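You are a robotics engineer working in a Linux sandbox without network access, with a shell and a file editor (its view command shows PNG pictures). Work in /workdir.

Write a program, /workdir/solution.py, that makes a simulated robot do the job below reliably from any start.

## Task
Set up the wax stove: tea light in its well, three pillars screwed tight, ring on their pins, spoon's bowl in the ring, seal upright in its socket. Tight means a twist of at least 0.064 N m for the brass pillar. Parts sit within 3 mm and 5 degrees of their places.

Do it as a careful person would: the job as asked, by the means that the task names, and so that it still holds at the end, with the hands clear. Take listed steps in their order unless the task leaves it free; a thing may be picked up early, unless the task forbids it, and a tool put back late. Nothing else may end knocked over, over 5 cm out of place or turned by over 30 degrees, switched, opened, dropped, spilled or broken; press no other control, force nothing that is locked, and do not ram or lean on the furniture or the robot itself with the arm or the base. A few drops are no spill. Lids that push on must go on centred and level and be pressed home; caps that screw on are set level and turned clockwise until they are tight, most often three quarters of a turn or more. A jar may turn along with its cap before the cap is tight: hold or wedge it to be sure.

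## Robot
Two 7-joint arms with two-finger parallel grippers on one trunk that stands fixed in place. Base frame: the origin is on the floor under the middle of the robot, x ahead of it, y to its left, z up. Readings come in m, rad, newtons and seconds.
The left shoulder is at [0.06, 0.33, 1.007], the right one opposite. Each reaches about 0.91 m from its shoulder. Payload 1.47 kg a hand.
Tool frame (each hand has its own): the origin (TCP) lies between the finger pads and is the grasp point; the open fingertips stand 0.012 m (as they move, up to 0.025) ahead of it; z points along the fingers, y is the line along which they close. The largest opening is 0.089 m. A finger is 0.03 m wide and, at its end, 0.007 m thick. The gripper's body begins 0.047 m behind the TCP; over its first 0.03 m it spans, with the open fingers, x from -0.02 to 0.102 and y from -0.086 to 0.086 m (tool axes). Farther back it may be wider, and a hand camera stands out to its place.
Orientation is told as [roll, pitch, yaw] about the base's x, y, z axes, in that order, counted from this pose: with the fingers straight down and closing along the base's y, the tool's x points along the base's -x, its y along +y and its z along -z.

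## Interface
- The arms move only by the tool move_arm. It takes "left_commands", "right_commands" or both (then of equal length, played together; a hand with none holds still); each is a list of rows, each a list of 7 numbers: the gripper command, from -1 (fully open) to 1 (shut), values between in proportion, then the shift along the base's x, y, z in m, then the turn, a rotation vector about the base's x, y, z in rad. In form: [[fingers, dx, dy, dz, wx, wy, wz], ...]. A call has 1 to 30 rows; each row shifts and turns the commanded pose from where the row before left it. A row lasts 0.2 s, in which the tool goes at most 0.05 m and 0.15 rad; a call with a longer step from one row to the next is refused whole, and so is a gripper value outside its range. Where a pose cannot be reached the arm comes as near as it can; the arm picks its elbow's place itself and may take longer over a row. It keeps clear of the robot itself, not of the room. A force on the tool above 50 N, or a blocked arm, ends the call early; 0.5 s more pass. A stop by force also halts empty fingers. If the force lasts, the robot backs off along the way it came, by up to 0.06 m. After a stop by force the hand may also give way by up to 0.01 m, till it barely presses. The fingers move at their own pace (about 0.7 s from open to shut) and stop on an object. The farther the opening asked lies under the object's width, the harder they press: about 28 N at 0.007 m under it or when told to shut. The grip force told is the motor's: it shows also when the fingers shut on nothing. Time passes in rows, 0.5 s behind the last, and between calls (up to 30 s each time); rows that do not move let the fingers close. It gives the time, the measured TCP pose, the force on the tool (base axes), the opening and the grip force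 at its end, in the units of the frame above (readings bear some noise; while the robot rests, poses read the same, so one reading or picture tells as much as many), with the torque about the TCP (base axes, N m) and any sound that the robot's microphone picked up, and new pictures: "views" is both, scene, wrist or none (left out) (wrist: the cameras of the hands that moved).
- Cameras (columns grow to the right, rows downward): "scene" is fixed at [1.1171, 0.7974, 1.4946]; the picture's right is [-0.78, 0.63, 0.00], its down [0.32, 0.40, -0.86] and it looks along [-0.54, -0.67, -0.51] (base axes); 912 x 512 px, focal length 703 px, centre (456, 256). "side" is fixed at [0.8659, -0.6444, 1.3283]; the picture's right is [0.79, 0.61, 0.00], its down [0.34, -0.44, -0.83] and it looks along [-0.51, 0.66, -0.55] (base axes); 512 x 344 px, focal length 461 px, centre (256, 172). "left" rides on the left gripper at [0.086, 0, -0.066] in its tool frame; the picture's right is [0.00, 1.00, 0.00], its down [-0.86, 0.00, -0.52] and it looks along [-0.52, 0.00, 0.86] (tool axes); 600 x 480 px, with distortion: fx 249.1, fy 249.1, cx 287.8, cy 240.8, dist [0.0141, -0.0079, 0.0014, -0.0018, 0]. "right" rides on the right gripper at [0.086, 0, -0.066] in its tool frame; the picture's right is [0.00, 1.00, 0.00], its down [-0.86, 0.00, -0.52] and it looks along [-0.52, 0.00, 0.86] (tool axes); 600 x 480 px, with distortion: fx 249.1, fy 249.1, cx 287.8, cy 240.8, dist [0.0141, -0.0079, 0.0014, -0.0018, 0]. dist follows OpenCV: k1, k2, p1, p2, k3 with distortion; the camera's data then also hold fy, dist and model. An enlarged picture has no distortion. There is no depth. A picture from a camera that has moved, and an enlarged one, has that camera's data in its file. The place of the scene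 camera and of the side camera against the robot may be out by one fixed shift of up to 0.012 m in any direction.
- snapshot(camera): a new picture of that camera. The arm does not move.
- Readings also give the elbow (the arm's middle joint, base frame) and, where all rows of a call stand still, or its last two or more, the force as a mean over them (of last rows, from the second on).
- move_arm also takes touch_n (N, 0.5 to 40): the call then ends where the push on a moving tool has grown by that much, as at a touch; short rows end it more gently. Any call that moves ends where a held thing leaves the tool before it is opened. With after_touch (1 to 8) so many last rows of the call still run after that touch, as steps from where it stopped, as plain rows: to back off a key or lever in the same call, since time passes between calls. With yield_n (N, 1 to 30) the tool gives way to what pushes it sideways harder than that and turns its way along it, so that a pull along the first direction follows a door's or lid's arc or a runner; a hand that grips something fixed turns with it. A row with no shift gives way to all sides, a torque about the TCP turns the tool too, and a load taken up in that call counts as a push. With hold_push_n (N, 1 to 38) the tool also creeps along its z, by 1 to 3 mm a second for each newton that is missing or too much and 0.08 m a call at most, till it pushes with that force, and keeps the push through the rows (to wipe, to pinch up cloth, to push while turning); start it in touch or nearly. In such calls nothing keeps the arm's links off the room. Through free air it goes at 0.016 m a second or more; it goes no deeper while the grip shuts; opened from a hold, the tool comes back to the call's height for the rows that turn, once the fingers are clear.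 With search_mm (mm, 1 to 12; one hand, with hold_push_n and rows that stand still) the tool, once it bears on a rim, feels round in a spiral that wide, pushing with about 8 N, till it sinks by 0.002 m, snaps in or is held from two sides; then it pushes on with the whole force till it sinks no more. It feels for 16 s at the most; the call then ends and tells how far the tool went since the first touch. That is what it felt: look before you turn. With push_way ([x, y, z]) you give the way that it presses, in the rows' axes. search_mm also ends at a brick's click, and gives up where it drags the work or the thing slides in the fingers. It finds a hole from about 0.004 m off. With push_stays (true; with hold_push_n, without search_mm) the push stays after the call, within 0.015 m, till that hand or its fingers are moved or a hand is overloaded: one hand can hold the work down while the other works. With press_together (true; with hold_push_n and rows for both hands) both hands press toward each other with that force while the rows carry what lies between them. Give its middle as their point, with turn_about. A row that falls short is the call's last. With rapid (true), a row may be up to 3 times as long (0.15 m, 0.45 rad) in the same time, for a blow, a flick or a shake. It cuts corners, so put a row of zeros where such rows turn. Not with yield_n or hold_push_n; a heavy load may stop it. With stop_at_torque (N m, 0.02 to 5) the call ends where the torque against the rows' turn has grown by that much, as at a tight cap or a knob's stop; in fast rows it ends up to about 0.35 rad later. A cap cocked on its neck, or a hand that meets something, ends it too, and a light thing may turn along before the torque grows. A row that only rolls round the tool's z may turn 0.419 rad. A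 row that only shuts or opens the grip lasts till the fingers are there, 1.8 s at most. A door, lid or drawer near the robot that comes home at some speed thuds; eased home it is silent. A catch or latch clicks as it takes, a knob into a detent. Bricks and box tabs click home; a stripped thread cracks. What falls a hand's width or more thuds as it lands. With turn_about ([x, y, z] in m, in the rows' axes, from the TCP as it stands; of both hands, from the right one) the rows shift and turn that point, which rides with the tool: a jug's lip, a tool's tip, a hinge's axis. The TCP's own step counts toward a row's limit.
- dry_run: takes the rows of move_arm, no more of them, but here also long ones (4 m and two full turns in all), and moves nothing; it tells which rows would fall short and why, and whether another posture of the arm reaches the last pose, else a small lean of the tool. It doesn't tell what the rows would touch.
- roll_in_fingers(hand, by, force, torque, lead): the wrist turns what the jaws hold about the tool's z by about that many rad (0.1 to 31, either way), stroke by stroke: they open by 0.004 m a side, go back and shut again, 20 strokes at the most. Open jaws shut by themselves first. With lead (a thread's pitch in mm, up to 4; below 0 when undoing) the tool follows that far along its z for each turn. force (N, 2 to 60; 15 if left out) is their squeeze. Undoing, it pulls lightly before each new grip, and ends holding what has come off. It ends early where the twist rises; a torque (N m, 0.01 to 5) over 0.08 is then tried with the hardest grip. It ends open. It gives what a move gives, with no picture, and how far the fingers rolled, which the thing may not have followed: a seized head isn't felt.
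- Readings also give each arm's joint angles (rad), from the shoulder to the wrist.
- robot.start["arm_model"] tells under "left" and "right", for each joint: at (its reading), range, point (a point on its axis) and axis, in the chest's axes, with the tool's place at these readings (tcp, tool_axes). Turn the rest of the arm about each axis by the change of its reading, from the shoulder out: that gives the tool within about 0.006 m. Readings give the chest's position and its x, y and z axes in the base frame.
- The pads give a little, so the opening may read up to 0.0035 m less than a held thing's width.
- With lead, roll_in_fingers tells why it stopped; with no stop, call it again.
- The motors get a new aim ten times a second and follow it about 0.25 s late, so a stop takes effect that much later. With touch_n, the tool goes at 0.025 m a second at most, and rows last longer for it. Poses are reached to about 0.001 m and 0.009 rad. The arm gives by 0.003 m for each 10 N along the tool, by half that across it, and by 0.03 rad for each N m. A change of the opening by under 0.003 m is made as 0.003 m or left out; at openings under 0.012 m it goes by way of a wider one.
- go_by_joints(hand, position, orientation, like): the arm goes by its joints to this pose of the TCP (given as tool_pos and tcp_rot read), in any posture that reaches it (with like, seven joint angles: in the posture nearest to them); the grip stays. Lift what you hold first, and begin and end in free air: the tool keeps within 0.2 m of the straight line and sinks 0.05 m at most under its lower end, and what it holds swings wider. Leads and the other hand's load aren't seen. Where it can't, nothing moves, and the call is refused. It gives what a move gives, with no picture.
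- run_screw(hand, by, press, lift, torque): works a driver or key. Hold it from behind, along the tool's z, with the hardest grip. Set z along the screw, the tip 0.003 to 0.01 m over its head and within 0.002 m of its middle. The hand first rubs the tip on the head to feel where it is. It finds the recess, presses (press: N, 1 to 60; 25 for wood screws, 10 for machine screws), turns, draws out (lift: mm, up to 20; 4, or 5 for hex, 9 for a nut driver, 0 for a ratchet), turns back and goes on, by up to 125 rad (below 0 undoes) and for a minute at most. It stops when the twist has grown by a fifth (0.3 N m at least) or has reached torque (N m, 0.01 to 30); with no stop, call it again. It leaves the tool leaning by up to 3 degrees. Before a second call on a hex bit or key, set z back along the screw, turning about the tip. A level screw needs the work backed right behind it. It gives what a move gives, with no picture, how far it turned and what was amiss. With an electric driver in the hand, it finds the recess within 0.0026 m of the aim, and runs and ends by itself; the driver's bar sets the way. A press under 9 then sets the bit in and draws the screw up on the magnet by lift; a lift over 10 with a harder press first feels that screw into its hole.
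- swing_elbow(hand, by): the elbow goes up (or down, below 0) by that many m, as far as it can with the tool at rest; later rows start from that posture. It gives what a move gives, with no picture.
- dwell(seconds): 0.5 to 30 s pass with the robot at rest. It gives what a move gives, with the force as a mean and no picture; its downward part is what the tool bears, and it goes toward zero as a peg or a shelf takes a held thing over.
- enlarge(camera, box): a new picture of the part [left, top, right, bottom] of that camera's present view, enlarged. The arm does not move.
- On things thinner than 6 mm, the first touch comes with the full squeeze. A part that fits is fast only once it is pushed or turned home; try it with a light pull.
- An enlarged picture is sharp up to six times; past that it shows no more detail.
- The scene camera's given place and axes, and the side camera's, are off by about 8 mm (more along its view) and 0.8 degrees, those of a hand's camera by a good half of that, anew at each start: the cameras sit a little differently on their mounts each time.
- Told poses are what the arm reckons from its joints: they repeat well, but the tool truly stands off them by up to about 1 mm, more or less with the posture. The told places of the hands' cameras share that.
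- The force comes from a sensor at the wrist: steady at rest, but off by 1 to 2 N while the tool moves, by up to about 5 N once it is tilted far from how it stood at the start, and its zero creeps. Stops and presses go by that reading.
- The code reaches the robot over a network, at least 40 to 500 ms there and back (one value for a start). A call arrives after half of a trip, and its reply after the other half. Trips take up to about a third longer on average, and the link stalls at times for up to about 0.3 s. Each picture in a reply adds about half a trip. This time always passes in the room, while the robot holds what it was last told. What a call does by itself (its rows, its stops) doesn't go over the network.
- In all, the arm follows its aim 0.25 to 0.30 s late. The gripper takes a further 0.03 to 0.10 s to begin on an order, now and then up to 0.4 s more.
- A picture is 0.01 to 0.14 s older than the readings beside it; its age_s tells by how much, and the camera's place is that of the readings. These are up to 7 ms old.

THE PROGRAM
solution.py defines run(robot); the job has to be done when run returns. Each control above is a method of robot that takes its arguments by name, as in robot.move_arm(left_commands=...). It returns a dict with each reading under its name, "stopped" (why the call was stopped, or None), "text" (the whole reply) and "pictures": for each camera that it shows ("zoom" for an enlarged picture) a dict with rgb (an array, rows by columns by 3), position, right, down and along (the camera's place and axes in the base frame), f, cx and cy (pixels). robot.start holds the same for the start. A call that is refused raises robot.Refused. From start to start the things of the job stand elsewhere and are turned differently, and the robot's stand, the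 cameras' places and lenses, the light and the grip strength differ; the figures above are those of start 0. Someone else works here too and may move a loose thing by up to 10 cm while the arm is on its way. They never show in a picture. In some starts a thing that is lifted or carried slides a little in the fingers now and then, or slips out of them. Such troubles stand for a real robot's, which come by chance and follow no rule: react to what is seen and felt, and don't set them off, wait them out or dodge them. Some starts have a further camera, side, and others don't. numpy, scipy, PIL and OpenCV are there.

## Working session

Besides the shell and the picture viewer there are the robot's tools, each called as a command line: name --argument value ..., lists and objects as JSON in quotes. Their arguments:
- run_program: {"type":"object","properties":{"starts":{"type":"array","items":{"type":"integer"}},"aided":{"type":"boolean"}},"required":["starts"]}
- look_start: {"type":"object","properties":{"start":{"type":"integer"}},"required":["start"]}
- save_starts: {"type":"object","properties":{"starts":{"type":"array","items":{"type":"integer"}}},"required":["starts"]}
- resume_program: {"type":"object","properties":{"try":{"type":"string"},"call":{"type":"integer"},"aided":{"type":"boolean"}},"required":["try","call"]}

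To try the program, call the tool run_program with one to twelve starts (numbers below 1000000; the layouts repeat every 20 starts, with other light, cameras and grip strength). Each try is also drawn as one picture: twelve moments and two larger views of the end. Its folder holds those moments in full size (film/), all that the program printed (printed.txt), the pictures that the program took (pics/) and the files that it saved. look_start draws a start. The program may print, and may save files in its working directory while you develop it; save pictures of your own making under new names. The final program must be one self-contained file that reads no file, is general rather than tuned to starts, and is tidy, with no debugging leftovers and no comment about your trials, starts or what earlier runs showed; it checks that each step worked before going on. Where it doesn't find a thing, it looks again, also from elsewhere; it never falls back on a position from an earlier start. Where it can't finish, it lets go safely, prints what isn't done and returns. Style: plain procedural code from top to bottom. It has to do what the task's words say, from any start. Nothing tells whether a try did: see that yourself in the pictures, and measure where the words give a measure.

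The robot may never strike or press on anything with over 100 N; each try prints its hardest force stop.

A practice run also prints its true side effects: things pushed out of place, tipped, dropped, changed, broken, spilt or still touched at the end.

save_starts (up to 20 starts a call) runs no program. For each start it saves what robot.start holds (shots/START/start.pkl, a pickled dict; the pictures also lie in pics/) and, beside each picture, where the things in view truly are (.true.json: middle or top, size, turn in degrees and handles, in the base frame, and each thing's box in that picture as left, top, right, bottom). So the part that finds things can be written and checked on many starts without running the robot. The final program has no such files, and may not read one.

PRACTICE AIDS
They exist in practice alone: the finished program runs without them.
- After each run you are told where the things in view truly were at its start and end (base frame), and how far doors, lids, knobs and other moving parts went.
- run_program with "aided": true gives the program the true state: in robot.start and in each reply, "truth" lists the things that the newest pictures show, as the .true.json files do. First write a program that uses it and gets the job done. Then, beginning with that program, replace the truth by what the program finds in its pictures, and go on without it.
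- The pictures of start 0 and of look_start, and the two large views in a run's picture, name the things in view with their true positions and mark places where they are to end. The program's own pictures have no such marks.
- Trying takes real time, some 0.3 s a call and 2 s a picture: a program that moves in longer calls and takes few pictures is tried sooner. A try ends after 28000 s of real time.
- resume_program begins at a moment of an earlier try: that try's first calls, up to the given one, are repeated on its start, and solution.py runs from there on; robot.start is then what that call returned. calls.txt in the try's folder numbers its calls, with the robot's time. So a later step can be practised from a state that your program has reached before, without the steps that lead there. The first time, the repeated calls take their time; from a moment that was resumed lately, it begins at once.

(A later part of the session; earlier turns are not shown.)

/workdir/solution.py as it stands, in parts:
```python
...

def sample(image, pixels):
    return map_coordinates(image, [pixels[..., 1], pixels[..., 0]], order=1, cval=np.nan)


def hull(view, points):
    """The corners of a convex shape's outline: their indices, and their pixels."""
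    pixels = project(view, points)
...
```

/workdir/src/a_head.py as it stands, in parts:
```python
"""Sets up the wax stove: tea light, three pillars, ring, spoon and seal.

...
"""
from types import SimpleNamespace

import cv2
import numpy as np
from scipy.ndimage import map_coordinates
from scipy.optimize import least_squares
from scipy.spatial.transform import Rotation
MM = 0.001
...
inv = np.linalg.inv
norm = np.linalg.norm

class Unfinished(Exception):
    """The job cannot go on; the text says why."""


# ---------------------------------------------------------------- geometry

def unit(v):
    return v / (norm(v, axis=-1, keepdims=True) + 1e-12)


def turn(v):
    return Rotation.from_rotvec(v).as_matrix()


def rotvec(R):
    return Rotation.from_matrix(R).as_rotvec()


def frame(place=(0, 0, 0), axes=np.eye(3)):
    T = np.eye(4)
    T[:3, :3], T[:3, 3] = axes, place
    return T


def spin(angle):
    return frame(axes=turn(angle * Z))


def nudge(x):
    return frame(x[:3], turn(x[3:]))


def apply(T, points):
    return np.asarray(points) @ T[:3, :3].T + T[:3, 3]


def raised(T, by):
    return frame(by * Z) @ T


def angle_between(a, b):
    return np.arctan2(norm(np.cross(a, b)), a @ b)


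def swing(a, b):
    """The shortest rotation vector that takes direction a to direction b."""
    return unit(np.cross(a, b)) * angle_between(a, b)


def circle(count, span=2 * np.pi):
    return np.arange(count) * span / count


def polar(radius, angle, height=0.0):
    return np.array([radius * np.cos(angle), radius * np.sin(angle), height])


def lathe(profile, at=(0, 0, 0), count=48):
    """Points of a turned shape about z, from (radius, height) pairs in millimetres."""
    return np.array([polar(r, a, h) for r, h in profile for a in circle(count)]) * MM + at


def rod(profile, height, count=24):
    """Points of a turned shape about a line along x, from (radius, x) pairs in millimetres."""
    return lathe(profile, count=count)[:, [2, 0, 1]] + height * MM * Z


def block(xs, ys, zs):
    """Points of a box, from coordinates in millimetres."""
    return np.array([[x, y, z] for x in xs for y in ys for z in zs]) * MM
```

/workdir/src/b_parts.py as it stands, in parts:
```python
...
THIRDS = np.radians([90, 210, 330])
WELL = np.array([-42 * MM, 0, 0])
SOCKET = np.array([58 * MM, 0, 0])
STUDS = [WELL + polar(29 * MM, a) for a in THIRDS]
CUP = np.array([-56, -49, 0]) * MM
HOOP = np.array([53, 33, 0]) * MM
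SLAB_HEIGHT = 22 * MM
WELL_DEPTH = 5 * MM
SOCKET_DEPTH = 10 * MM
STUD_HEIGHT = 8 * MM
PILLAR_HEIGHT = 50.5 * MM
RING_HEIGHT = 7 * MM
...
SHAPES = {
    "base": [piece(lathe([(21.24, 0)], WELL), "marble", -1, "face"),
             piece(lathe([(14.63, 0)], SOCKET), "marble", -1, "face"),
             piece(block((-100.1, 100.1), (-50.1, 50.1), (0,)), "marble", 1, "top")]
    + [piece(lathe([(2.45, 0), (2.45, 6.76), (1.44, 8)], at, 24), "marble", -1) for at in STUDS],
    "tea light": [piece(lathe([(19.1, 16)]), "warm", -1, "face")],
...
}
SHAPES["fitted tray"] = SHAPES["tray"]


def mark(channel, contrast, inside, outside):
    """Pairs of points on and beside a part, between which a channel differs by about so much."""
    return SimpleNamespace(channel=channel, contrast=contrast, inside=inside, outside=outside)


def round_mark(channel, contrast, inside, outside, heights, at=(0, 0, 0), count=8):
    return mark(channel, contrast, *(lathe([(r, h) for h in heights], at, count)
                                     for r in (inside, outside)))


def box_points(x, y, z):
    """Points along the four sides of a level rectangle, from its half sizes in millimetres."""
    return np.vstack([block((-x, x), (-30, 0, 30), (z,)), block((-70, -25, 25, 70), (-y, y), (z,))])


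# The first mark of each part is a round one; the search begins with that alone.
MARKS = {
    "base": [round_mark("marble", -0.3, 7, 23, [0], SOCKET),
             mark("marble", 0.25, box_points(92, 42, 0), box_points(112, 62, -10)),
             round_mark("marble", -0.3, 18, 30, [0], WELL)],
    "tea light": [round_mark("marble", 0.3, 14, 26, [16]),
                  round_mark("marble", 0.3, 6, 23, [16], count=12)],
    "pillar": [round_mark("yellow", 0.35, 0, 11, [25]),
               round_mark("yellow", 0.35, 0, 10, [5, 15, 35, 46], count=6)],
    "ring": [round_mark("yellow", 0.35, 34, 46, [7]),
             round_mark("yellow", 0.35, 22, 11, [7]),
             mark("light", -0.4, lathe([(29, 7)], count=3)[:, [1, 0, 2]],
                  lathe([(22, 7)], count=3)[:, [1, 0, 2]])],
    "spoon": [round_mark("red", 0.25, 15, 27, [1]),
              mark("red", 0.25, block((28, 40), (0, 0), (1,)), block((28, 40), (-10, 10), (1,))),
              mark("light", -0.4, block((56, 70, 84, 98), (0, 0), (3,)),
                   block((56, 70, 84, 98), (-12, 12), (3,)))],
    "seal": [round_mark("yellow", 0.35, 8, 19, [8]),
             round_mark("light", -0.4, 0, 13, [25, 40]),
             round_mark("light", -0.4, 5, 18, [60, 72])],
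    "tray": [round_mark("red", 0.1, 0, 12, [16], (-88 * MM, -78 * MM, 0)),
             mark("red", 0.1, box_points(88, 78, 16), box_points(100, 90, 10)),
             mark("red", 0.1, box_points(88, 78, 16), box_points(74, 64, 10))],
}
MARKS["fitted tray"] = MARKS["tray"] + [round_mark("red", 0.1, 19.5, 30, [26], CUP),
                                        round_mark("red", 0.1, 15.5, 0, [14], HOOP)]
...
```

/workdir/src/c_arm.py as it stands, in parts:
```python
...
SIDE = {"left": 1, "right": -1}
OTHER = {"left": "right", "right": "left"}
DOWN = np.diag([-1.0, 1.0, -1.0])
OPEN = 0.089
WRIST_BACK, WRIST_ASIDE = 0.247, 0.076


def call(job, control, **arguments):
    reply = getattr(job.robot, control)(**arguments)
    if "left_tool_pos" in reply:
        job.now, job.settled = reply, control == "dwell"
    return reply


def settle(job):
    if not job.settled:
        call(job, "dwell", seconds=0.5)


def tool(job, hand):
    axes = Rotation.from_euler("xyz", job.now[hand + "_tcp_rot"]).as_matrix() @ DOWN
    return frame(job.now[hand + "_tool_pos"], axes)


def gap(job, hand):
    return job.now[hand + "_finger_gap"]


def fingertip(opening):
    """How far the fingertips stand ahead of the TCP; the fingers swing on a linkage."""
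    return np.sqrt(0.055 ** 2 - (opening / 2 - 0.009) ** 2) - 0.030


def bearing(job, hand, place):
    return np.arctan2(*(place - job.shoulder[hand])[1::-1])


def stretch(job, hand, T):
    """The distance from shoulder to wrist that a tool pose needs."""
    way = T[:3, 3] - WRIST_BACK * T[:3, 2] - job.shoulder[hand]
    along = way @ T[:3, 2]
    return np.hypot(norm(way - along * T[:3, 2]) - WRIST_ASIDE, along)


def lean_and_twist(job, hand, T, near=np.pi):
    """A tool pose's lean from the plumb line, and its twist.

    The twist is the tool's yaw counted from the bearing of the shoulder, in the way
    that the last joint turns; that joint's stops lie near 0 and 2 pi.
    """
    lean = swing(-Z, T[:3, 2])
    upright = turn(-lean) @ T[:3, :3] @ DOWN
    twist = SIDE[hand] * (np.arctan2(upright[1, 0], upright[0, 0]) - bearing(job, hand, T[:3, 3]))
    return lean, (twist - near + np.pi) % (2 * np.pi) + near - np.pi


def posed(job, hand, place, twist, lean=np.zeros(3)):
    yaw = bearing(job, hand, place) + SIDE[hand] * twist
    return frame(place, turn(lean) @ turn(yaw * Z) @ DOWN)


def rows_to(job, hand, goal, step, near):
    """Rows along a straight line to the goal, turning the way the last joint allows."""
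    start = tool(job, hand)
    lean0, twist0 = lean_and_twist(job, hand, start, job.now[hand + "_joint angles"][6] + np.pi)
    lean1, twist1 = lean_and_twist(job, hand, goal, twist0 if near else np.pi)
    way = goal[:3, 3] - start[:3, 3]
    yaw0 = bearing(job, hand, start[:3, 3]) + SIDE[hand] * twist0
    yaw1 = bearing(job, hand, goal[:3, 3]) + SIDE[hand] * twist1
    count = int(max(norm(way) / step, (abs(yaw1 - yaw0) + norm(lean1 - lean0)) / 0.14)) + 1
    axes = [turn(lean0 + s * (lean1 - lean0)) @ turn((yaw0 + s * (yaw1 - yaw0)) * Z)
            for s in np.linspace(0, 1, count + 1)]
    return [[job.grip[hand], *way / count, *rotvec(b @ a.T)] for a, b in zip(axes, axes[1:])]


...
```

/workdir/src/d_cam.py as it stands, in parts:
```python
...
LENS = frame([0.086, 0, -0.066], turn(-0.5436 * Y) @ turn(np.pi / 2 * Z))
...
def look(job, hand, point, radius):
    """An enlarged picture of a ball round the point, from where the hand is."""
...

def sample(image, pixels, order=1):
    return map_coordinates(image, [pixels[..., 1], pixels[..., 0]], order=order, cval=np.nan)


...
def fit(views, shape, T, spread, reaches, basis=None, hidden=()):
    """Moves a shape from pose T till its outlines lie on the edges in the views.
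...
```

```bash
cd /workdir && python3 - <<'E'
s=open('src/a_head.py').read()
s=s.replace('''from types import SimpleNamespace
''','''from itertools import product
from types import SimpleNamespace
''')
s=s.replace("from scipy.ndimage import map_coordinates\n","")
s=s.replace('''class Unfinished(Exception):
    """The job cannot go on; the text says why."""
''','''class Unfinished(Exception):
    """The job cannot go on; the text says why."""


class Setback(Exception):
    """A step did not work, and may be begun again; the text says what was seen or felt."""
''')
s=s.replace('''def angle_between(''','''def heading(v):
    return np.arctan2(v[1], v[0])


def angle_between(''')
open('src/a_head.py','w').write(s)

s=open('src/b_parts.py').read()
s=s[:s.index('SHAPES["fitted tray"]')]+'''

def mark(channel, contrast, inside, outside):
    """Pairs of points on and beside a part, between which a channel differs by about so much."""
    return SimpleNamespace(channel=channel, contrast=contrast, inside=inside, outside=outside)


def round_mark(channel, contrast, inside, outside, heights, at=(0, 0, 0), count=8):
    return mark(channel, contrast, *(lathe([(r, h) for h in heights], at, count)
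                                     for r in (inside, outside)))


def border(x, y, z):
    """Points along the four sides of a level rectangle, from its half sizes in millimetres."""
    return np.vstack([block((-x, x), (-30, 0, 30), (z,)), block((-70, -25, 25, 70), (-y, y), (z,))])


# The first mark of each part is a round one; the search begins with that alone.
MARKS = {
    "base": [round_mark("marble", -0.3, 7, 23, [0], SOCKET),
             mark("marble", 0.25, border(92, 42, 0), border(112, 62, -10)),
             round_mark("marble", -0.3, 18, 30, [0], WELL)],
    "tea light": [round_mark("marble", 0.3, 14, 26, [16]),
                  round_mark("marble", 0.3, 6, 23, [16], count=12)],
    "pillar": [round_mark("yellow", 0.35, 0, 11, [25]),
               round_mark("yellow", 0.35, 0, 10, [5, 15, 35, 46], count=6),
               mark("yellow", 0.35, block([0], [0], (1, 51)), block([0], [0], (-15, 67)))],
    "ring": [round_mark("yellow", 0.35, 34, 46, [7]),
             round_mark("yellow", 0.35, 22, 11, [7]),
             mark("light", -0.4, *(np.array([polar(r, a, 7) for a in THIRDS]) * MM for r in (29, 22)))],
    "spoon": [round_mark("red", 0.25, 15, 27, [1]),
              mark("light", -0.4, block((56, 70, 84, 98), (0, 0), (3,)),
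                   block((56, 70, 84, 98), (-12, 12), (3,))),
              mark("red", 0.25, block((28, 40), (0, 0), (1,)), block((28, 40), (-10, 10), (1,)))],
    "seal": [round_mark("yellow", 0.35, 8, 19, [8]),
             round_mark("light", -0.4, 0, 13, [25, 40]),
             round_mark("light", -0.4, 5, 18, [60, 72])],
    "tray": [round_mark("red", 0.1, 0, 12, [16], (-88 * MM, -78 * MM, 0)),
             mark("red", 0.1, border(88, 78, 16), border(100, 90, 10)),
             mark("red", 0.1, border(88, 78, 16), border(74, 64, 10))],
    "fittings": [round_mark("red", 0.1, 19.5, 32, [26], CUP),
                 round_mark("red", 0.1, 15.5, 0, [14], HOOP)],
}

STANDING = [np.eye(3)]
LYING = [turn(a * Z) @ turn(np.pi / 2 * Y) for a in circle(48)]
ATTITUDES = {
    "base": [turn(a * Z) for a in circle(120)],
    "tea light": STANDING,
    "pillar": STANDING + LYING,
    "ring": [turn(a * Z) for a in circle(24, 2 * np.pi / 3)],
    "spoon": [turn(a * Z) @ turn(b * Y) for a in circle(72) for b in (-0.3, -0.1, 0.1, 0.3)],
    "seal": STANDING + LYING,
    "tray": [turn(a * Z) for a in circle(180)],
}


def disc(radius, height):
    return lathe([(r, height) for r in np.linspace(0, radius, 5)], count=32)


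def upstand(radius, heights, at=(0, 0, 0), count=12):
    return lathe([(radius, h) for h in heights], at, count)


# Points all over each thing, for keeping the hand clear of it.
BODIES = {
    "slab": block(np.arange(-100, 101, 2.5), np.arange(-50, 51, 2.5), [0]),
    "studs": np.vstack([upstand(2.5, (4, 8), at) for at in STUDS]),
    "tea light": np.vstack([disc(19.1, 16), upstand(19.1, (0, 8), count=32)]),
    "pillar": np.vstack([upstand(6, np.arange(0, 51, 5)), upstand(2, [56.6])]),
    "ring": lathe(product((17, 24, 31, 39), (0, 7))),
    "spoon": np.vstack([disc(21, 1.7), disc(8, -13), block(range(21, 47, 4), (-3.6, 3.6), [1.6]),
                        rod([(6, x) for x in range(46, 107, 4)], 3.1, 8)]),
    "seal": upstand(12.3, range(0, 85, 4), count=16),
    "tray floor": block(np.arange(-85, 86, 2.5), np.arange(-75, 76, 2.5), [8]),
    "tray": np.vstack([block((-90, -86, 86, 90), range(-80, 81, 4), (10, 16)),
                       block(range(-90, 91, 4), (-80, -76, 76, 80), (10, 16))]),
    "fittings": np.vstack([lathe(product((17, 22), (14, 20, 26)), CUP, 32),
                           lathe(product((13, 17.5), [15]), HOOP, 32),
                           block((-21, -16), range(-59, -38, 4), (14, 20, 26)),
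                           block((-65, -59, -21, -15), range(-10, 67, 4), (14, 20))]),
}


def hold(point, width, leans, beyonds, along=None, aside=0, cost=0):
    """A way to take a part, in millimetres: the fingers close on a point with their tips beyond it.

    They close from any side, or across the axis `along`. The tool leans about the line
    along which they close, and has the point by `aside` toward the lower edge of its fingers.
    """
    return SimpleNamespace(point=np.array(point) * MM, width=width * MM, along=along, cost=cost,
                           leans=sorted({s * a for a in leans for s in (-1, 1)}),
                           beyonds=np.array(beyonds) * MM, aside=aside * MM)


SCREW_HOLD = 45 * MM
HOLDS = {
    "tea light": [hold(12 * Z, 38, (0, 0.25), (5, 2))],
    "pillar": [hold(45 * Z, 11.8, [0], [24.9]), hold(40 * Z, 11.8, (0.3, 0.6), [12], cost=3)],
    "ring": [hold(3.5 * Z, 77.6, (0, 0.2), [2.5])],
    "spoon": [hold((x, 0, 3.1), 12, (0, 0.25, 0.5), (7, 4, 2.5), X, cost=(x - 64) / 25)
              for x in (64, 78, 92, 104)],
    "seal": [hold(67 * Z, 23.7, (0, 0.3, 0.6), [14])],
}
HOLDS_LYING = {
    "pillar": [hold(h * Z, 11.8, (0.45, 0.6, 0.8, 1.0), (3, 1.5), Z, 11, (40 - h) / 10) for h in (40, 28)],
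    "seal": [hold(66 * Z, 23.7, (0.45, 0.6, 0.8, 1.0), (7, 4), Z, 8)],
}
'''
open('src/b_parts.py','w').write(s)

s=open('src/c_arm.py').read()
s=s[:s.index('def rows_to(')]
s=s.replace("return np.arctan2(*(place - job.shoulder[hand])[1::-1])","return heading(place - job.shoulder[hand])")
s=s.replace("(np.arctan2(upright[1, 0], upright[0, 0]) - bearing","(heading(upright[:, 0]) - bearing")
s=s.replace('''def posed(job, hand, place, twist, lean=np.zeros(3)):
    yaw = bearing(job, hand, place) + SIDE[hand] * twist
    return frame(place, turn(lean) @ turn(yaw * Z) @ DOWN)
''','''def posed(job, hand, place, twist, lean=(0, 0, 0)):
    yaw = bearing(job, hand, place) + SIDE[hand] * twist
    return frame(place, turn(lean) @ turn(yaw * Z) @ DOWN)
''')
s=s.replace('''WRIST_BACK, WRIST_ASIDE = 0.247, 0.076
''','''WRIST_BACK, WRIST_ASIDE = 0.247, 0.076
FULL_STRETCH = 0.645
CRUISE = 0.115
''')
s=s.replace('''def bearing(''','''def hand_boxes(opening):
    """The low and high corners of boxes round the half of the hand at y > 0, in the tool frame."""
    half, tip = opening / 2 / MM, fingertip(opening) / MM
    return np.array([[(-15, half, tip - 15), (15, half + 8, tip)],
                     [(-15, half, tip - 38), (15, half + 13, tip - 15)],
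                     [(-20, half, -47), (20, half + 26, tip - 36)],
                     [(-20, 0, -77), (102, 86, -47)],
                     [(-55, 0, -260), (110, 86, -77)]]) * MM


def hand_corners(opening):
    corners = np.array([c for box in hand_boxes(opening) for c in product(*box.T)])
    return np.vstack([corners, corners * [1, -1, 1]])


def bearing(''')
s+='''def eased(job, hand, T, pivot):
    """The pose, leaned outward about the pivot as far as it takes to bring it within reach."""
    axis = unit(np.cross(T[:3, 3] - job.shoulder[hand], Z))
    for angle in np.arange(0, 0.9, 0.03):
        leaned = frame(pivot, turn(angle * axis)) @ frame(-pivot) @ T
        if stretch(job, hand, leaned) < FULL_STRETCH - 4 * MM:
            break
    return leaned


def overhead(job, hand, T, points):
    """The pose above T at which the tool's points are higher than all things on the table."""
    above = raised(T, max(0, job.table + CRUISE - apply(T, points)[:, 2].min()))
    return eased(job, hand, above, above[:3, 3])


def path(job, hand, start, goal, twists, step=0.045, angle=0.14):
    """Poses along a straight line. The twists at its ends are taken nearest to the given ones."""
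    lean0, twist0 = lean_and_twist(job, hand, start, twists[0])
    lean1, twist1 = lean_and_twist(job, hand, goal, twists[1])
    yaw0 = bearing(job, hand, start[:3, 3]) + SIDE[hand] * twist0
    yaw1 = bearing(job, hand, goal[:3, 3]) + SIDE[hand] * twist1
    way = goal[:3, 3] - start[:3, 3]
    count = int(max(norm(way) / step, (abs(yaw1 - yaw0) + norm(lean1 - lean0)) / angle)) + 1
    return [frame(start[:3, 3] + s * way,
                  turn(lean0 + s * (lean1 - lean0)) @ turn((yaw0 + s * (yaw1 - yaw0)) * Z) @ DOWN)
            for s in np.linspace(0, 1, count + 1)]


def rows_along(job, hand, poses):
    return [[job.grip[hand], *map(float, np.r_[b[:3, 3] - a[:3, 3], rotvec(b[:3, :3] @ a[:3, :3].T)])]
            for a, b in zip(poses, poses[1:])]


def twist_now(job, hand):
    return lean_and_twist(job, hand, tool(job, hand), job.now[hand + "_joint angles"][6] + np.pi)[1]


def play(job, hand, rows, **options):
    """Plays the rows, and tells why they were stopped. A part that is lost on the way is a setback."""
    for first in range(0, len(rows), 30):
        reply = call(job, "move_arm", **{hand + "_commands": rows[first:first + 30]}, **options)
        if job.load[hand] and gap(job, hand) < job.load[hand].width - 5 * MM:
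            name, job.load[hand] = job.load[hand].name, None
            job.loose[name].insert(0, frame(np.r_[tool(job, hand)[:2, 3], job.table]))
            raise Setback(f"the {name} left the fingers")
        if reply["stopped"]:
            return reply["stopped"]
    return None


def move(job, hand, goal, step=0.045, unwind=False, **options):
    """Goes straight to the goal; with unwind, the long way round if the last joint needs that."""
    twist = twist_now(job, hand)
    poses = path(job, hand, tool(job, hand), goal, (twist, np.pi if unwind else twist), step)
    return play(job, hand, rows_along(job, hand, poses), **options)


def carried_points(job, hand):
    load = job.load[hand]
    corners = hand_corners(gap(job, hand))
    return np.vstack([corners, apply(load.held, BODIES[load.name])]) if load else corners


def rise(job, hand):
    start = tool(job, hand)
    above = overhead(job, hand, start, carried_points(job, hand))
    if above[2, 3] > start[2, 3] + 3 * MM:
        move(job, hand, above, 0.03)


def travel(job, hand, goal):
    """Takes the tool to the pose above the goal, over all things on the table."""
    rise(job, hand)
    points = carried_points(job, hand)
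    start, end = tool(job, hand), overhead(job, hand, goal, points)
    way = path(job, hand, start, end, (twist_now(job, hand), np.pi))
    dip = job.table + CRUISE - min(apply(T, points)[:, 2].min() for T in way)
    if dip > 8 * MM:
        move(job, hand, raised(start, dip))
        end = raised(end, dip)
    stopped = move(job, hand, end, 0.035 if job.load[hand] else 0.048, unwind=True)
    if stopped:
        raise Setback(f"the {hand} arm was stopped on its way: {stopped}")


def park(job, hand):
    if hand not in job.parked:
        travel(job, hand, posed(job, hand, np.array([0.33, 0.42 * SIDE[hand], job.table + 0.32]), 1.5))
        job.parked.add(hand)


def take_turn(job, hand):
    park(job, OTHER[hand])
    job.parked.discard(hand)


def set_fingers(job, hand, opening):
    job.grip[hand] = float(np.clip(1 - 2 * opening / OPEN, -1, 1))
    play(job, hand, [[job.grip[hand], 0, 0, 0, 0, 0, 0]])


def trim(job, hand, goal, point, within=0.3 * MM):
    """Takes out the arm's own sticking, till a point on the tool is at its goal."""
    for _ in range(4):
        settle(job)
        miss = apply(goal, point) - apply(tool(job, hand), point)
        if norm(miss[:2]) < within and abs(miss[2]) < 2 * within:
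            return
        play(job, hand, [[job.grip[hand], *np.clip(0.8 * miss, -0.003, 0.003).tolist(), 0, 0, 0]])
    settle(job)


'''
open('src/c_arm.py','w').write(s)

s=open('src/d_cam.py').read()
s=s.replace('''def sample(image, pixels, order=1):
    return map_coordinates(image, [pixels[..., 1], pixels[..., 0]], order=order, cval=np.nan)
''','''def sample(image, pixels):
    """The image's values at rows of pixels; not a number where it shows nothing."""
    pixels = np.clip(pixels, -9, 9999).astype(np.float32)
    return np.vstack([cv2.remap(image, pixels[first:first + 30000], None, cv2.INTER_LINEAR,
                                borderValue=np.nan) for first in range(0, len(pixels), 30000)])
''')
open('src/d_cam.py','w').write(s)
E
cat > src/e_find.py <<'E'
# ---------------------------------------------------------------- finding things

COUNT = {"base": 1, "tray": 2, "tea light": 1, "pillar": 3, "ring": 1, "spoon": 1, "seal": 1}
ZONES = np.array([(0.55, 0.0), (0.55, 0.25), (0.53, -0.24), (0.5, 0.48), (0.5, -0.48),
                  (0.72, 0.16), (0.72, -0.16)])
MATCHED = 0.5


def likeness(views, m, places, axes):
    """How well the views show a mark of a part at each of the places and axes; 1 is best."""
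    pairs = []
    for view in views:
        into_view = view.pose[:3, :3].T
        origins = ((places - view.pose[:3, 3]) @ into_view.T).astype(np.float32)[:, None]
        turned = (into_view @ axes).astype(np.float32)
        values = []
        for points in (m.inside, m.outside):
            seen = origins + (turned @ points.T.astype(np.float32)).swapaxes(-1, -2)
            pixels = seen[..., :2] / np.maximum(seen[..., 2:], MM) * view.f + view.centre
            values.append(sample(view.maps[m.channel], pixels))
        pairs.append(np.clip((values[0] - values[1]) / m.contrast, -1, 1))
    pairs = np.hstack(pairs)
    return np.nansum(pairs, 1) / np.maximum(np.isfinite(pairs).sum(1), 0.7 * pairs.shape[1])


def candidates(views, name, spot, radius, heights):
    """Rough poses of a part whose first mark lies near the spot at one of the heights, best first."""
    first, *others = MARKS[name]
    middle = first.inside.mean(0)
    steps = np.arange(-radius, radius, 3 * MM)
    places = np.stack(np.meshgrid(spot[0] + steps, spot[1] + steps, heights), -1).reshape(-1, 3)
    scores = likeness(views, first, places - middle, np.eye(3))
    best = np.argsort(-scores)[:1000]
    axes = np.tile(ATTITUDES[name], (len(best), 1, 1))
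    places, scores = (np.repeat(a[best], len(ATTITUDES[name]), 0) for a in (places, scores))
    for m in others:
        scores = scores + likeness(views, m, places - axes @ middle, axes)
        best = np.argsort(-scores)[:20000]
        places, axes, scores = places[best], axes[best], scores[best]
    found = []
    while len(found) < 3 + 2 * COUNT[name] and len(scores) and scores[0] > 0.35 * len(MARKS[name]):
        found.append(frame(places[0] - axes[0] @ middle, axes[0]))
        rest = norm(places - places[0], axis=1) > 12 * MM
        places, axes, scores = places[rest], axes[rest], scores[rest]
    return found


def lying(T):
    return T[2, 2] < 0.5


def middle_of(name, T):
    return apply(T, SHAPES[name][0].points.mean(0))


def fit_loose(views, name, T, reaches=(6, 4, 3, 2, 1.5, 1.2)):
    """Fits a part that rests by itself; tall and flat-bottomed things can only stand plumb."""
    plumb = name in ("pillar", "seal", "tray") and not lying(T)
    tilt = 0.002 if plumb else 0.02 if name == "base" else 0.15
    return fit(views, SHAPES[name], T, [0.01, 0.01, 0.01, tilt, tilt, 0.15], reaches,
               frame(middle_of(name, T)))


def detect(job, views, name, spot, radius):
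    """The poses near the spot at which the views show a part that is not yet in its place."""
    rests = {"tray": [16], "base": range(4, 46, 6)}.get(name, range(5, 52, 6))
    fits = [fit_loose(views, name, T) for T in
            candidates(views, name, spot, radius, job.table + np.array(rests) * MM)]
    taken = [job.base @ T for other, T in job.done if other == name]
    found = []
    for T, matched in sorted(fits, key=lambda f: -f[1]):
        apart = [norm(middle_of(name, T) - middle_of(name, U)) for U in taken + found]
        if matched > (0.2 if name == "base" else 0.45) and min(apart, default=1) > 0.022:
            found.append(T)
    return found[:COUNT[name] - len(taken)]


def view_from(job, hand, point, radius, twist, distance, pitch=0.0):
    """Brings the hand's camera to bear on a point, and takes a picture."""
    axes = posed(job, hand, point, twist)[:3, :3] @ turn(pitch * Y)
    for away in distance + np.arange(0, 0.2, 0.02):
        T = eased(job, hand, frame(point - axes @ apply(LENS, away * Z), axes), point)
        if apply(T, carried_points(job, hand))[:, 2].min() > job.table + CRUISE:
            break
    travel(job, hand, T)
    return look(job, hand, point, radius)


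def two_views(job, hand, spot, radius, twists):
    take_turn(job, hand)
    if gap(job, hand) < 0.08:
        rise(job, hand)
        set_fingers(job, hand, OPEN)
    point = np.r_[spot[:2], job.table + 0.02]
    order = sorted(twists, key=lambda t: abs(t - twist_now(job, hand)))
    return [view_from(job, hand, point, radius, t, 0.14 + radius) for t in order]


def nearer_hand(spot):
    return "left" if spot[1] > 0 else "right"


def survey(job, hand, spot, radius, twists, with_trays=False):
    """Looks at a part of the table from two sides, and notes anew what lies there."""
    views = two_views(job, hand, spot, radius, twists)
    fresh = {}
    for name, poses in job.loose.items():
        if sum(other == name for other, _ in job.done) < COUNT[name]:
            fresh[name] = detect(job, views, name, spot, radius)
            elsewhere = [T for T in poses if norm(T[:2, 3] - spot[:2]) > 0.7 * radius
                         and all(norm(T[:3, 3] - U[:3, 3]) > 0.03 for U in fresh[name])]
            poses[:] = (fresh[name] + elsewhere)[:COUNT[name]]
    for T in detect(job, views, "tray", spot, radius) if with_trays else []:
        job.fixed += [("tray", T), ("tray floor", T)]
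        for U in (T, T @ spin(np.pi)):
            if np.mean([likeness(views, m, U[None, :3, 3], U[:3, :3]) for m in MARKS["fittings"]]) > 0.3:
                job.fixed.append(("fittings", U))
    return views, fresh


def search_plan(job, last_seen):
    """Where to look, how wide and from which sides: at the last places first, then all over."""
    for spot in last_seen:
        yield spot, 0.16, (1.0, 2.7)
    for twists in ((0.6, 2.4), (3.6, 5.4)):
        for spot in sorted(ZONES, key=lambda z: norm(z - last_seen[0][:2]) if last_seen else 0):
            yield spot, 0.22, twists


def find(job, name):
    """Gives the views that show a loose part, and the poses of all of that kind in them."""
    for spot, radius, twists in search_plan(job, [T[:3, 3] for T in job.loose[name]]):
        views, fresh = survey(job, nearer_hand(spot), spot, radius, twists)
        if fresh[name]:
            return views, fresh[name]
    raise Unfinished(f"the {name} is nowhere to be seen")


def find_base(job, hand):
    last_seen = [] if job.base is None else [job.base[:3, 3]]
    for spot, radius, twists in search_plan(job, last_seen):
        found = detect(job, two_views(job, hand, spot, radius, twists), "base", spot, radius + 0.06)
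        if found:
            job.base = found[0]
            return
    raise Unfinished("the stove's base is nowhere to be seen")


def calibrate(job, hand):
    """Finds how the camera sits on its mount, from views of the base; tells whether that worked."""
    take_turn(job, hand)
    sights, spread = [], [0.02] * 3 + [0.03] * 3
    for twist, pitch, distance in ((0.6, -0.35, 0.22), (0.6, 0.15, 0.22), (1.7, 0, 0.2),
                                   (2.9, 0.35, 0.22), (2.9, -0.2, 0.22)):
        view = view_from(job, hand, job.base[:3, 3], 0.115, twist, distance, pitch)
        T, _ = fit([view], SHAPES["base"][:3], job.base, spread, (14, 10, 7, 5, 3, 2))
        T, matched = fit([view], SHAPES["base"], T, spread, (2, 1, 0.6, 0.5))
        if matched > MATCHED:
            sights.append((view.wrist @ LENS, inv(view.pose) @ T))

    def misses(x):
        errors = [inv(job.base @ nudge(x[6:])) @ camera @ nudge(x[:6]) @ seen for camera, seen in sights]
        return np.concatenate([np.r_[e[:3, 3], 0.2 * rotvec(e[:3, :3])] for e in errors]) / MM

    if len(sights) < 4:
        return False
    solution = least_squares(misses, np.zeros(12), x_scale=MM)
    if solution.fun.std() > 0.5:
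        return False
    job.mount[hand], job.base = nudge(solution.x[:6]), job.base @ nudge(solution.x[6:])
    job.table = apply(job.base, block((-90, 90), (-40, 40), [0]))[:, 2].min() - SLAB_HEIGHT
    return True


def get_bearings(job):
    """Finds the base, calibrates both hand cameras on it, and takes stock of the table."""
    for hand, zone in (("right", ZONES[2]), ("left", ZONES[1])):
        for attempt in range(4):
            if attempt or job.base is None:
                find_base(job, hand)
            if calibrate(job, hand):
                break
        else:
            raise Unfinished(f"the {hand} camera's views of the base do not agree")
        survey(job, hand, zone + [0, job.base[1, 3]], 0.22, (0.6, 2.4), with_trays=True)


E
cat > src/f_plan.py <<'E'
# ---------------------------------------------------------------- choosing a hand and a grip

TOO_COSTLY = 40


def obstacles(job, near, leave_out=None):
    """The points of the things round a place, each set with the margin that the hand should keep."""
    things = job.fixed + [("slab", job.base), ("studs", job.base)]
    things = [(name, T, 1 if name in ("slab", "tray floor") else 2) for name, T in things]
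    things += [(name, job.base @ T, 3) for name, T in job.done]
    things += [(name, T, 7) for name, poses in job.loose.items() for T in poses if T is not leave_out]
    sets = [(apply(T, BODIES[name]), margin * MM) for name, T, margin in things]
    sets += [(points, 2 * MM) for points in job.felt]
    sets = [(points[norm(points[:, :2] - near[:2], axis=1) < (0.09 if margin == MM else 0.3)], margin)
            for points, margin in sets]
    return [(points, margin) for points, margin in sets if len(points)]


def crowding(T, opening, sets, floor):
    """A cost that grows as the hand at pose T comes near to the floor or the obstacles."""
    boxes = hand_boxes(opening)
    lowest = apply(T, hand_corners(opening))[:, 2].min()
    shares = [MM / max(lowest - floor, 0.1 * MM)]
    for points, margin in sets:
        local = apply(inv(T), points[points[:, 2] > lowest - 5 * margin])
        local[:, 1] = abs(local[:, 1])
        outside = np.maximum(np.maximum(boxes[:, 0] - local[:, None], local[:, None] - boxes[:, 1]), 0)
        shares.append(margin / max(np.sqrt((outside ** 2).sum(2).min(initial=1)), 0.1 * MM))
    return 2 * np.sum(np.square(shares))


def awkwardness(job, hand, T):
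    lean, twist = lean_and_twist(job, hand, T)
    spare = FULL_STRETCH - stretch(job, hand, T)
    if spare < 0 or not 0.4 < twist < 5.9 or norm(lean) > 1.15:
        return np.inf
    return 3 * norm(lean) + 0.08 * (twist - np.pi) ** 2 + 2 * max(0, 1 - spare / 0.025) ** 2


def grips(job, name, T):
    """All ways to take the part at pose T, each with its cost apart from the arm's."""
    sets = obstacles(job, middle_of(name, T), T)
    own = [(apply(T, BODIES[name]), 1.5 * MM)]
    bottom = own[0][0][:, 2].min()
    floor = max(job.table, bottom) if bottom < job.table + 4 * MM else job.table
    for way in (HOLDS_LYING if lying(T) else HOLDS).get(name, []):
        if way.along is None:
            upright, yaws = turn(swing(Z, T[:3, 2])), circle(36)
        else:
            upright, yaws = np.eye(3), heading(T[:3, :3] @ way.along) + circle(2)
        for yaw, lean, beyond in product(yaws, way.leans, way.beyonds):
            point = np.array([-way.aside * np.sign(lean), 0, fingertip(way.width) - beyond])
            pose = frame(apply(T, way.point), upright @ turn(yaw * Z) @ turn(lean * Y) @ DOWN) @ frame(-point)
            held = inv(pose) @ T
            cost, opening = min((crowding(pose, opening, sets + own, floor), opening)
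                                for opening in np.minimum(way.width + np.array([14, 9, 5]) * MM, OPEN))
            cost += crowding(pose, way.width, sets, floor) + way.cost + 2 * (1 - beyond / way.beyonds[0])
            if name == "spoon" and held[0, 3] < 0:
                cost += 3  # the fingers would hide the bowl from the camera
            if cost < TOO_COSTLY:
                yield SimpleNamespace(name=name, held=held, point=point, width=way.width,
                                      opening=opening, cost=cost, source=T)


def turns_of(name):
    """The turns about its upright axis in which a part may sit in its place."""
    if name == "spoon":
        return np.linspace(0.9, 2 * np.pi - 0.9, 27)  # the handle leaves the socket free
    return circle(3 if name == "ring" else 36)


def best_seat(job, hand, grip, places, sets):
    """The cheapest of the places, in the base's frame, for a part in this grip; and its cost."""
    options = []
    for place, angle in product(places, turns_of(grip.name)):
        seat = place @ spin(angle)
        pose = job.base @ seat @ inv(grip.held)
        cost = awkwardness(job, hand, pose) + (1 + np.cos(angle) if grip.name == "spoon" else 0)
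        options.append((cost, seat, pose))
    best = np.inf, None
    for cost, seat, pose in sorted(options, key=lambda option: option[0]):
        if cost < best[0]:
            cost += max(crowding(pose, opening, sets, job.table)
                        for opening in (grip.width, let_go_opening(grip)))
            best = min(best, (cost, seat), key=lambda option: option[0])
    return best


def let_go_opening(grip):
    return min(grip.width + 10 * MM, OPEN)


def within_reach(job, hand, grip, seat):
    """Asks the robot whether the arm can make the whole way."""
    take, put = grip.source @ inv(grip.held), job.base @ seat @ inv(grip.held)
    points = np.vstack([hand_corners(grip.width), apply(grip.held, BODIES[grip.name])])
    over_take, over_put = overhead(job, hand, take, points), overhead(job, hand, put, points)
    poses, twist = [tool(job, hand)], twist_now(job, hand)
    for goal in (over_take, take, over_take, over_put, put):
        poses += path(job, hand, poses[-1], goal, (twist, np.pi), 0.3, 1.0)[1:]
        twist = np.pi
    try:
        reply = call(job, "dry_run", **{hand + "_commands": rows_along(job, hand, poses)})
    except job.robot.Refused:
        return False
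    return "fall short" not in reply["text"]


def plan(job, name, poses, places):
    """The hand, grip and seat by which one of the parts at these poses is best brought to a place."""
    options = []
    for T in poses:
        for grip, hand in product(list(grips(job, name, T)), SIDE):
            cost = grip.cost + awkwardness(job, hand, T @ inv(grip.held)) + (hand in job.parked)
            options.append((cost, hand, grip))
    plans = []
    for cost, hand, grip in sorted(options, key=lambda option: option[0]):
        if cost > TOO_COSTLY or len(plans) >= 12 and cost > min(p[0] for p in plans):
            break
        sets = obstacles(job, apply(job.base, places[0][:3, 3]), grip.source)
        seat_cost, seat = best_seat(job, hand, grip, places, sets)
        if cost + seat_cost < TOO_COSTLY:
            plans.append((cost + seat_cost, hand, grip, seat))
    for _, hand, grip, seat in sorted(plans, key=lambda p: p[0])[:12]:
        take_turn(job, hand)
        if within_reach(job, hand, grip, seat):
            return hand, grip, seat
    return None


E
cat > src/g_steps.py <<'E'
# ---------------------------------------------------------------- the steps

ENTRY = {"tea light": WELL_DEPTH, "pillar": STUD_HEIGHT, "ring": 6.1 * MM, "spoon": 13.1 * MM,
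         "seal": SOCKET_DEPTH}
SIGHT = {"tea light": 0.035, "pillar": 0.04, "ring": 0.055, "spoon": 0.08, "seal": 0.055}
THREAD = 2.3 * MM
RESTS = [frame(np.array(at) * MM) for at in ((15, 28, 0), (15, -28, 0), (82, 30, 0), (82, -30, 0))]
FINE = (3, 2, 1, 0.6, 0.5)


def centre_of(name, T):
    return apply(T, (BODIES[name].min(0) + BODIES[name].max(0)) / 2)


def solids(name, T):
    return [apply(T, BODIES[name])] if name == "tea light" else [
        apply(T, part.points) for part in SHAPES[name] if part.kind == "solid"]


def on_the_stove(job):
    return [points for name, T in job.done for points in solids(name, job.base @ T)]


def look_again(job, hand, name, T, views):
    """Checks that a loose part is still at pose T, and gives its pose from all views of it."""
    view = look(job, hand, centre_of(name, T), SIGHT[name])
    found, matched = fit_loose([view], name, T, FINE)
    if matched < 0.4 or norm(middle_of(name, found) - middle_of(name, T)) > 4 * MM:
        raise Setback(f"the {name} is not where it was seen")
    views.append(view)
    return fit_loose(views, name, T, FINE[1:])[0]


def pick_up(job, hand, grip, views):
    name, T = grip.name, grip.source
    travel(job, hand, T @ inv(grip.held))
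    set_fingers(job, hand, grip.opening)
    T = look_again(job, hand, name, T, views)
    pose = grip.source @ inv(grip.held)
    pose[:3, 3] = apply(T @ inv(grip.held), grip.point) - pose[:3, :3] @ grip.point
    touched = move(job, hand, pose, 0.01, touch_n=3)
    if touched:
        tips = hand_boxes(grip.opening)[0].T
        tips = block(np.linspace(*tips[0] / MM, 7), np.r_[tips[1], -tips[1]] / MM, tips[2, 1:] / MM)
        job.felt.append(apply(tool(job, hand), tips))
        raise Setback(f"the fingers met something beside the {name}")
    trim(job, hand, pose, grip.point, 0.5 * MM)
    T = look_again(job, hand, name, T, views)
    set_fingers(job, hand, 0)
    settle(job)
    if not -4 * MM < gap(job, hand) - grip.width < 2.5 * MM:
        set_fingers(job, hand, grip.opening)
        raise Setback(f"the fingers did not close on the {name} alone")
    job.loose[name] = [U for U in job.loose[name] if U is not grip.source]
    grip.held, grip.source = inv(tool(job, hand)) @ T, T
    job.load[hand] = grip


def measure_load(job, hand, view):
    """Finds how the part sits in the fingers now, and tells how far it has slid."""
    grip = job.load[hand]
    roll = 0.15 if grip.name == "spoon" else 0.005
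    spread, basis = [0.004, 0.0005, 0.004, roll, 0.2, 0.01], view.wrist @ frame(grip.point)
    before = view.wrist @ grip.held
    T, matched = fit([view], SHAPES[grip.name], before, spread, (5,) + FINE, basis)
    for angle, shift in product((0, -0.2, 0.2, -0.45, 0.45), (0, 8 * MM)) if matched < 0.6 else ():
        guess = raised(basis @ nudge(np.r_[0, 0, 0, angle * Y]) @ inv(basis) @ before, -shift)
        other = fit([view], SHAPES[grip.name], guess, spread, (8, 5) + FINE, basis)
        if other[1] > matched + 0.05:
            T, matched = other
    if matched < 0.3:
        return 0.0
    grip.held = inv(view.wrist) @ T
    return norm(apply(T, BODIES[grip.name]) - apply(before, BODIES[grip.name]), axis=1).max()


def measure_base(job, hand, view):
    """Finds the base anew in a view; tells whether it is there."""
    load = job.load[hand]
    hidden = on_the_stove(job) + (solids(load.name, view.wrist @ load.held) if load else [])
    spread = [0.003, 0.003, 0.0007, 0.002, 0.002, 0.02]
    T, matched = fit([view], SHAPES["base"], job.base, spread, (5,) + FINE, hidden=hidden)
    if matched > 0.4:
        job.base = T
    return matched > 0.4


def carry_over(job, hand, seat):
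    """Brings the load over its seat, and checks there that it and the base are as they were."""
    grip = job.load[hand]
    for _ in range(4):
        take_turn(job, hand)
        travel(job, hand, job.base @ seat @ inv(grip.held))
        spot, load = apply(job.base, seat[:3, 3]), centre_of(grip.name, tool(job, hand) @ grip.held)
        view = look(job, hand, (spot + load) / 2, 0.05 + SIGHT[grip.name])
        slid = measure_load(job, hand, view)
        there = measure_base(job, hand, view)
        if there and slid < 3 * MM:
            return seat
        if not there:
            find_base(job, OTHER[hand])
        _, seat = best_seat(job, hand, grip, [seat @ spin(-heading(seat[:3, 0]))], obstacles(job, spot))
        if seat is None:
            break
    raise Setback(f"the {grip.name} could not be brought over its place")


def lower_into(job, hand, seat, entry, rest):
    """Lowers the load into a seat that is entry deep; tells whether it went down to rest above it."""
    grip = job.load[hand]

    def aim(height):
        return job.base @ frame(height * Z) @ seat @ inv(grip.held)

    def height():
        settle(job)
        return (inv(job.base @ seat) @ tool(job, hand) @ grip.held)[2, 3]

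    for attempt in range(3):
        if move(job, hand, aim(entry + 8 * MM), 0.01, touch_n=3):
            move(job, hand, raised(tool(job, hand), 8 * MM))
        view = look(job, hand, centre_of(grip.name, job.base @ seat), 0.025 + SIGHT[grip.name])
        measure_load(job, hand, view)
        if not measure_base(job, hand, view):
            return False
        move(job, hand, aim(entry + 4 * MM), 0.01, touch_n=3)
        trim(job, hand, aim(entry + 4 * MM), grip.held[:3, 3])
        move(job, hand, raised(tool(job, hand), rest - entry - 7 * MM), 0.002, touch_n=3)
        if height() > rest + max(0.4 * (entry - rest), 2 * MM) and entry:
            play(job, hand, [[job.grip[hand], 0, 0, 0, 0, 0, 0]] * 3, hold_push_n=5,
                 search_mm=3 + attempt, push_way=(-job.base[:3, 2]).tolist())
        if height() < rest + max(0.4 * (entry - rest), 2 * MM):
            return True
    return False


def let_go(job, hand):
    grip, job.load[hand] = job.load[hand], None
    job.loose[grip.name].insert(0, tool(job, hand) @ grip.held)
    set_fingers(job, hand, let_go_opening(grip))


def put_back(job, hand):
    """Sets the load down where it was taken from."""
    grip = job.load[hand]
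    take_turn(job, hand)
    pose = grip.source @ inv(grip.held)
    travel(job, hand, pose)
    move(job, hand, raised(pose, -3 * MM), 0.005, touch_n=3)
    let_go(job, hand)


def screw_tight(job, hand, seat):
    """Turns the pillar that stands on its stud till it is tight; gives the hand that did so."""
    foot = job.base @ seat
    point, lean = apply(foot, (SCREW_HOLD + THREAD) * Z), swing(Z, foot[:3, 2])
    now = tool(job, hand)
    if norm(now[:3, 3] - point) > 2.5 * MM or angle_between(now[:3, 2], -foot[:3, 2]) > 0.035:
        let_go(job, hand)
        poses = {h: posed(job, h, point, np.pi, lean) for h in (hand, OTHER[hand])}
        hand = min(poses, key=lambda h: awkwardness(job, h, poses[h]) + (h in job.parked))
        if awkwardness(job, hand, poses[hand]) == np.inf:
            raise Unfinished("neither arm reaches a pillar's stud from above")
        take_turn(job, hand)
        travel(job, hand, poses[hand])
        set_fingers(job, hand, 0.026)
        measure_base(job, hand, look(job, hand, foot[:3, 3], 0.08))
        pose = posed(job, hand, apply(job.base @ seat, (SCREW_HOLD + THREAD) * Z), np.pi, lean)
        if move(job, hand, pose, 0.01, touch_n=3):
            raise Setback("the fingers met something beside the pillar")
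        trim(job, hand, pose, np.zeros(3))
    else:
        job.loose["pillar"].insert(0, foot)
        job.load[hand] = None
    for _ in range(2):
        reply = call(job, "roll_in_fingers", hand=hand, by=22, force=15, torque=0.085, lead=0.8)
        if "twist" in (reply["stopped"] or ""):
            call(job, "roll_in_fingers", hand=hand, by=0.5, force=15, torque=0.1)
            set_fingers(job, hand, 0.026)
            return hand
    set_fingers(job, hand, 0.026)
    raise Setback("the pillar did not come tight")


def sits_right(job, views, name, seat, within):
    """Tells whether the views show the part in its seat, given what is seen to cover it."""
    place = job.base @ seat
    above = [points for other, T in job.done if other != name and T[2, 3] > seat[2, 3]
             for points in solids(other, job.base @ T)]
    T, matched = fit(views, SHAPES[name], place, [0.003] * 3 + [0.05] * 2 + [0.2], (5,) + FINE, hidden=above)
    off = inv(place) @ T
    return matched > 0.35 and norm(off[:3, 3]) < within and angle_between(off[:3, 2], Z) < np.radians(4)


def bring(job, name, places):
    """One go at taking a loose part to one of the places on the base, and making it fast."""
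    views, poses = find(job, name)
    chosen = plan(job, name, poses, places)
    direct = chosen is not None
    if not direct and name in ("pillar", "seal"):
        chosen = plan(job, name, poses, RESTS)
    if chosen is None:
        job.felt.clear()
        raise Setback(f"no way was found to take the {name}")
    hand, grip, seat = chosen
    pick_up(job, hand, grip, views)
    entry, rest = (ENTRY[name], THREAD * (name == "pillar")) if direct else (0, 0)
    for _ in range(2):
        seat = carry_over(job, hand, seat)
        if lower_into(job, hand, seat, entry, rest):
            break
    else:
        raise Setback(f"the {name} did not go down into its place")
    if direct and name == "pillar":
        hand = screw_tight(job, hand, seat)
    else:
        let_go(job, hand)
    rise(job, hand)
    if direct:
        view = look(job, hand, centre_of(name, job.base @ seat), 0.025 + SIGHT[name])
        job.done.append((name, seat))
        measure_base(job, hand, view)
        if not sits_right(job, [view], name, seat, 2 * MM):
            job.done.pop()
            raise Setback(f"the {name} does not sit right")
        job.loose[name].pop(0)


def install(job, name, places):
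    """Brings a part to each of the places, beginning again after a setback."""
    setbacks = 0
    while True:
        free = [P for P in places if not any(other == name and norm(T[:3, 3] - P[:3, 3]) < MM
                                             for other, T in job.done)]
        if not free:
            return
        try:
            bring(job, name, free)
        except Setback as setback:
            print("Setback:", setback)
            setbacks += 1
            if setbacks > 5 + len(places):
                raise Unfinished(str(setback))
            free_hands(job)


def free_hands(job):
    """Sets down what the hands hold, and lifts them clear."""
    for hand in sorted(SIDE, key=lambda h: h in job.parked):
        try:
            if job.load[hand]:
                put_back(job, hand)
            rise(job, hand)
        except Setback as setback:
            print("Setback:", setback)


STEPS = [("tea light", [frame(WELL - WELL_DEPTH * Z)]),
         ("pillar", [frame(at) for at in STUDS]),
         ("ring", [frame(WELL + PILLAR_HEIGHT * Z)]),
         ("spoon", [frame(WELL + (PILLAR_HEIGHT + RING_HEIGHT) * Z)]),
         ("seal", [frame(SOCKET - SOCKET_DEPTH * Z)])]


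def new_job(robot):
    """What is known as the work goes on."""
    start = robot.start
    chest = np.array(start["chest position"])
    return SimpleNamespace(
        robot=robot, now=start, settled=False, lens=start["pictures"], parked=set(),
        shoulder={h: chest + start["arm_model"][h]["point"][0] for h in SIDE},
        grip={h: -1.0 for h in SIDE}, load={h: None for h in SIDE}, mount={h: np.eye(4) for h in SIDE},
        table=0.76,  # a first guess at its height, till the base has been measured
        base=None, fixed=[], felt=[], loose={name: [] for name, _ in STEPS}, done=[])


def run(robot):
    job = new_job(robot)
    try:
        get_bearings(job)
        for name, places in STEPS:
            install(job, name, places)
        print("The wax stove is set up.")
    except (Unfinished, Setback, robot.Refused) as trouble:
        done = [name for name, _ in job.done]
        print(f"Stopped: {trouble}. Not done:",
              ", ".join(name for name, places in STEPS if done.count(name) < len(places)))
    free_hands(job)
E
python3 - <<'E'
import pickle
s=pickle.load(open('/workdir/shots/0/start.pkl','rb')); print([k for k in s]); print(s['arm_model']['right']['point'][0])
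E
grep -n "dry_run\|reach" /workdir/dev/e*.py | head
```

```text
['stopped', 'text', 't', 'left_tool_pos', 'left_tcp_rot', 'left_contact_force', 'left_torque', 'left_finger_gap', 'left_gripper_force', 'left_joint angles', 'left_elbow', 'right_tool_pos', 'right_tcp_rot', 'right_contact_force', 'right_torque', 'right_finger_gap', 'right_gripper_force', 'right_joint angles', 'right_elbow', 'chest position', 'chest axes', 'pictures', 'arm_model']
[0.06, -0.33, 0.0]
/workdir/dev/e2.py:5:    r=robot.dry_run(left_commands=[[-1,0.3,0,-0.1,0,0,0],[-1,0.2,0,0,0,0,0],[-1,-0.2,0,0,0,0,-1.5],[-1,0,0,0,0,0,-1.5]])
/workdir/dev/e2.py:7:    r=robot.dry_run(left_commands=[[-1,0.1,0,-0.1,0,0,0]])
/workdir/dev/eng.py:44:def find_edges(view,img,Pw,n,reach,least):
/workdir/dev/eng.py:46:    half=int(reach*scale)+3; s=np.arange(-half,half+1.0)
```

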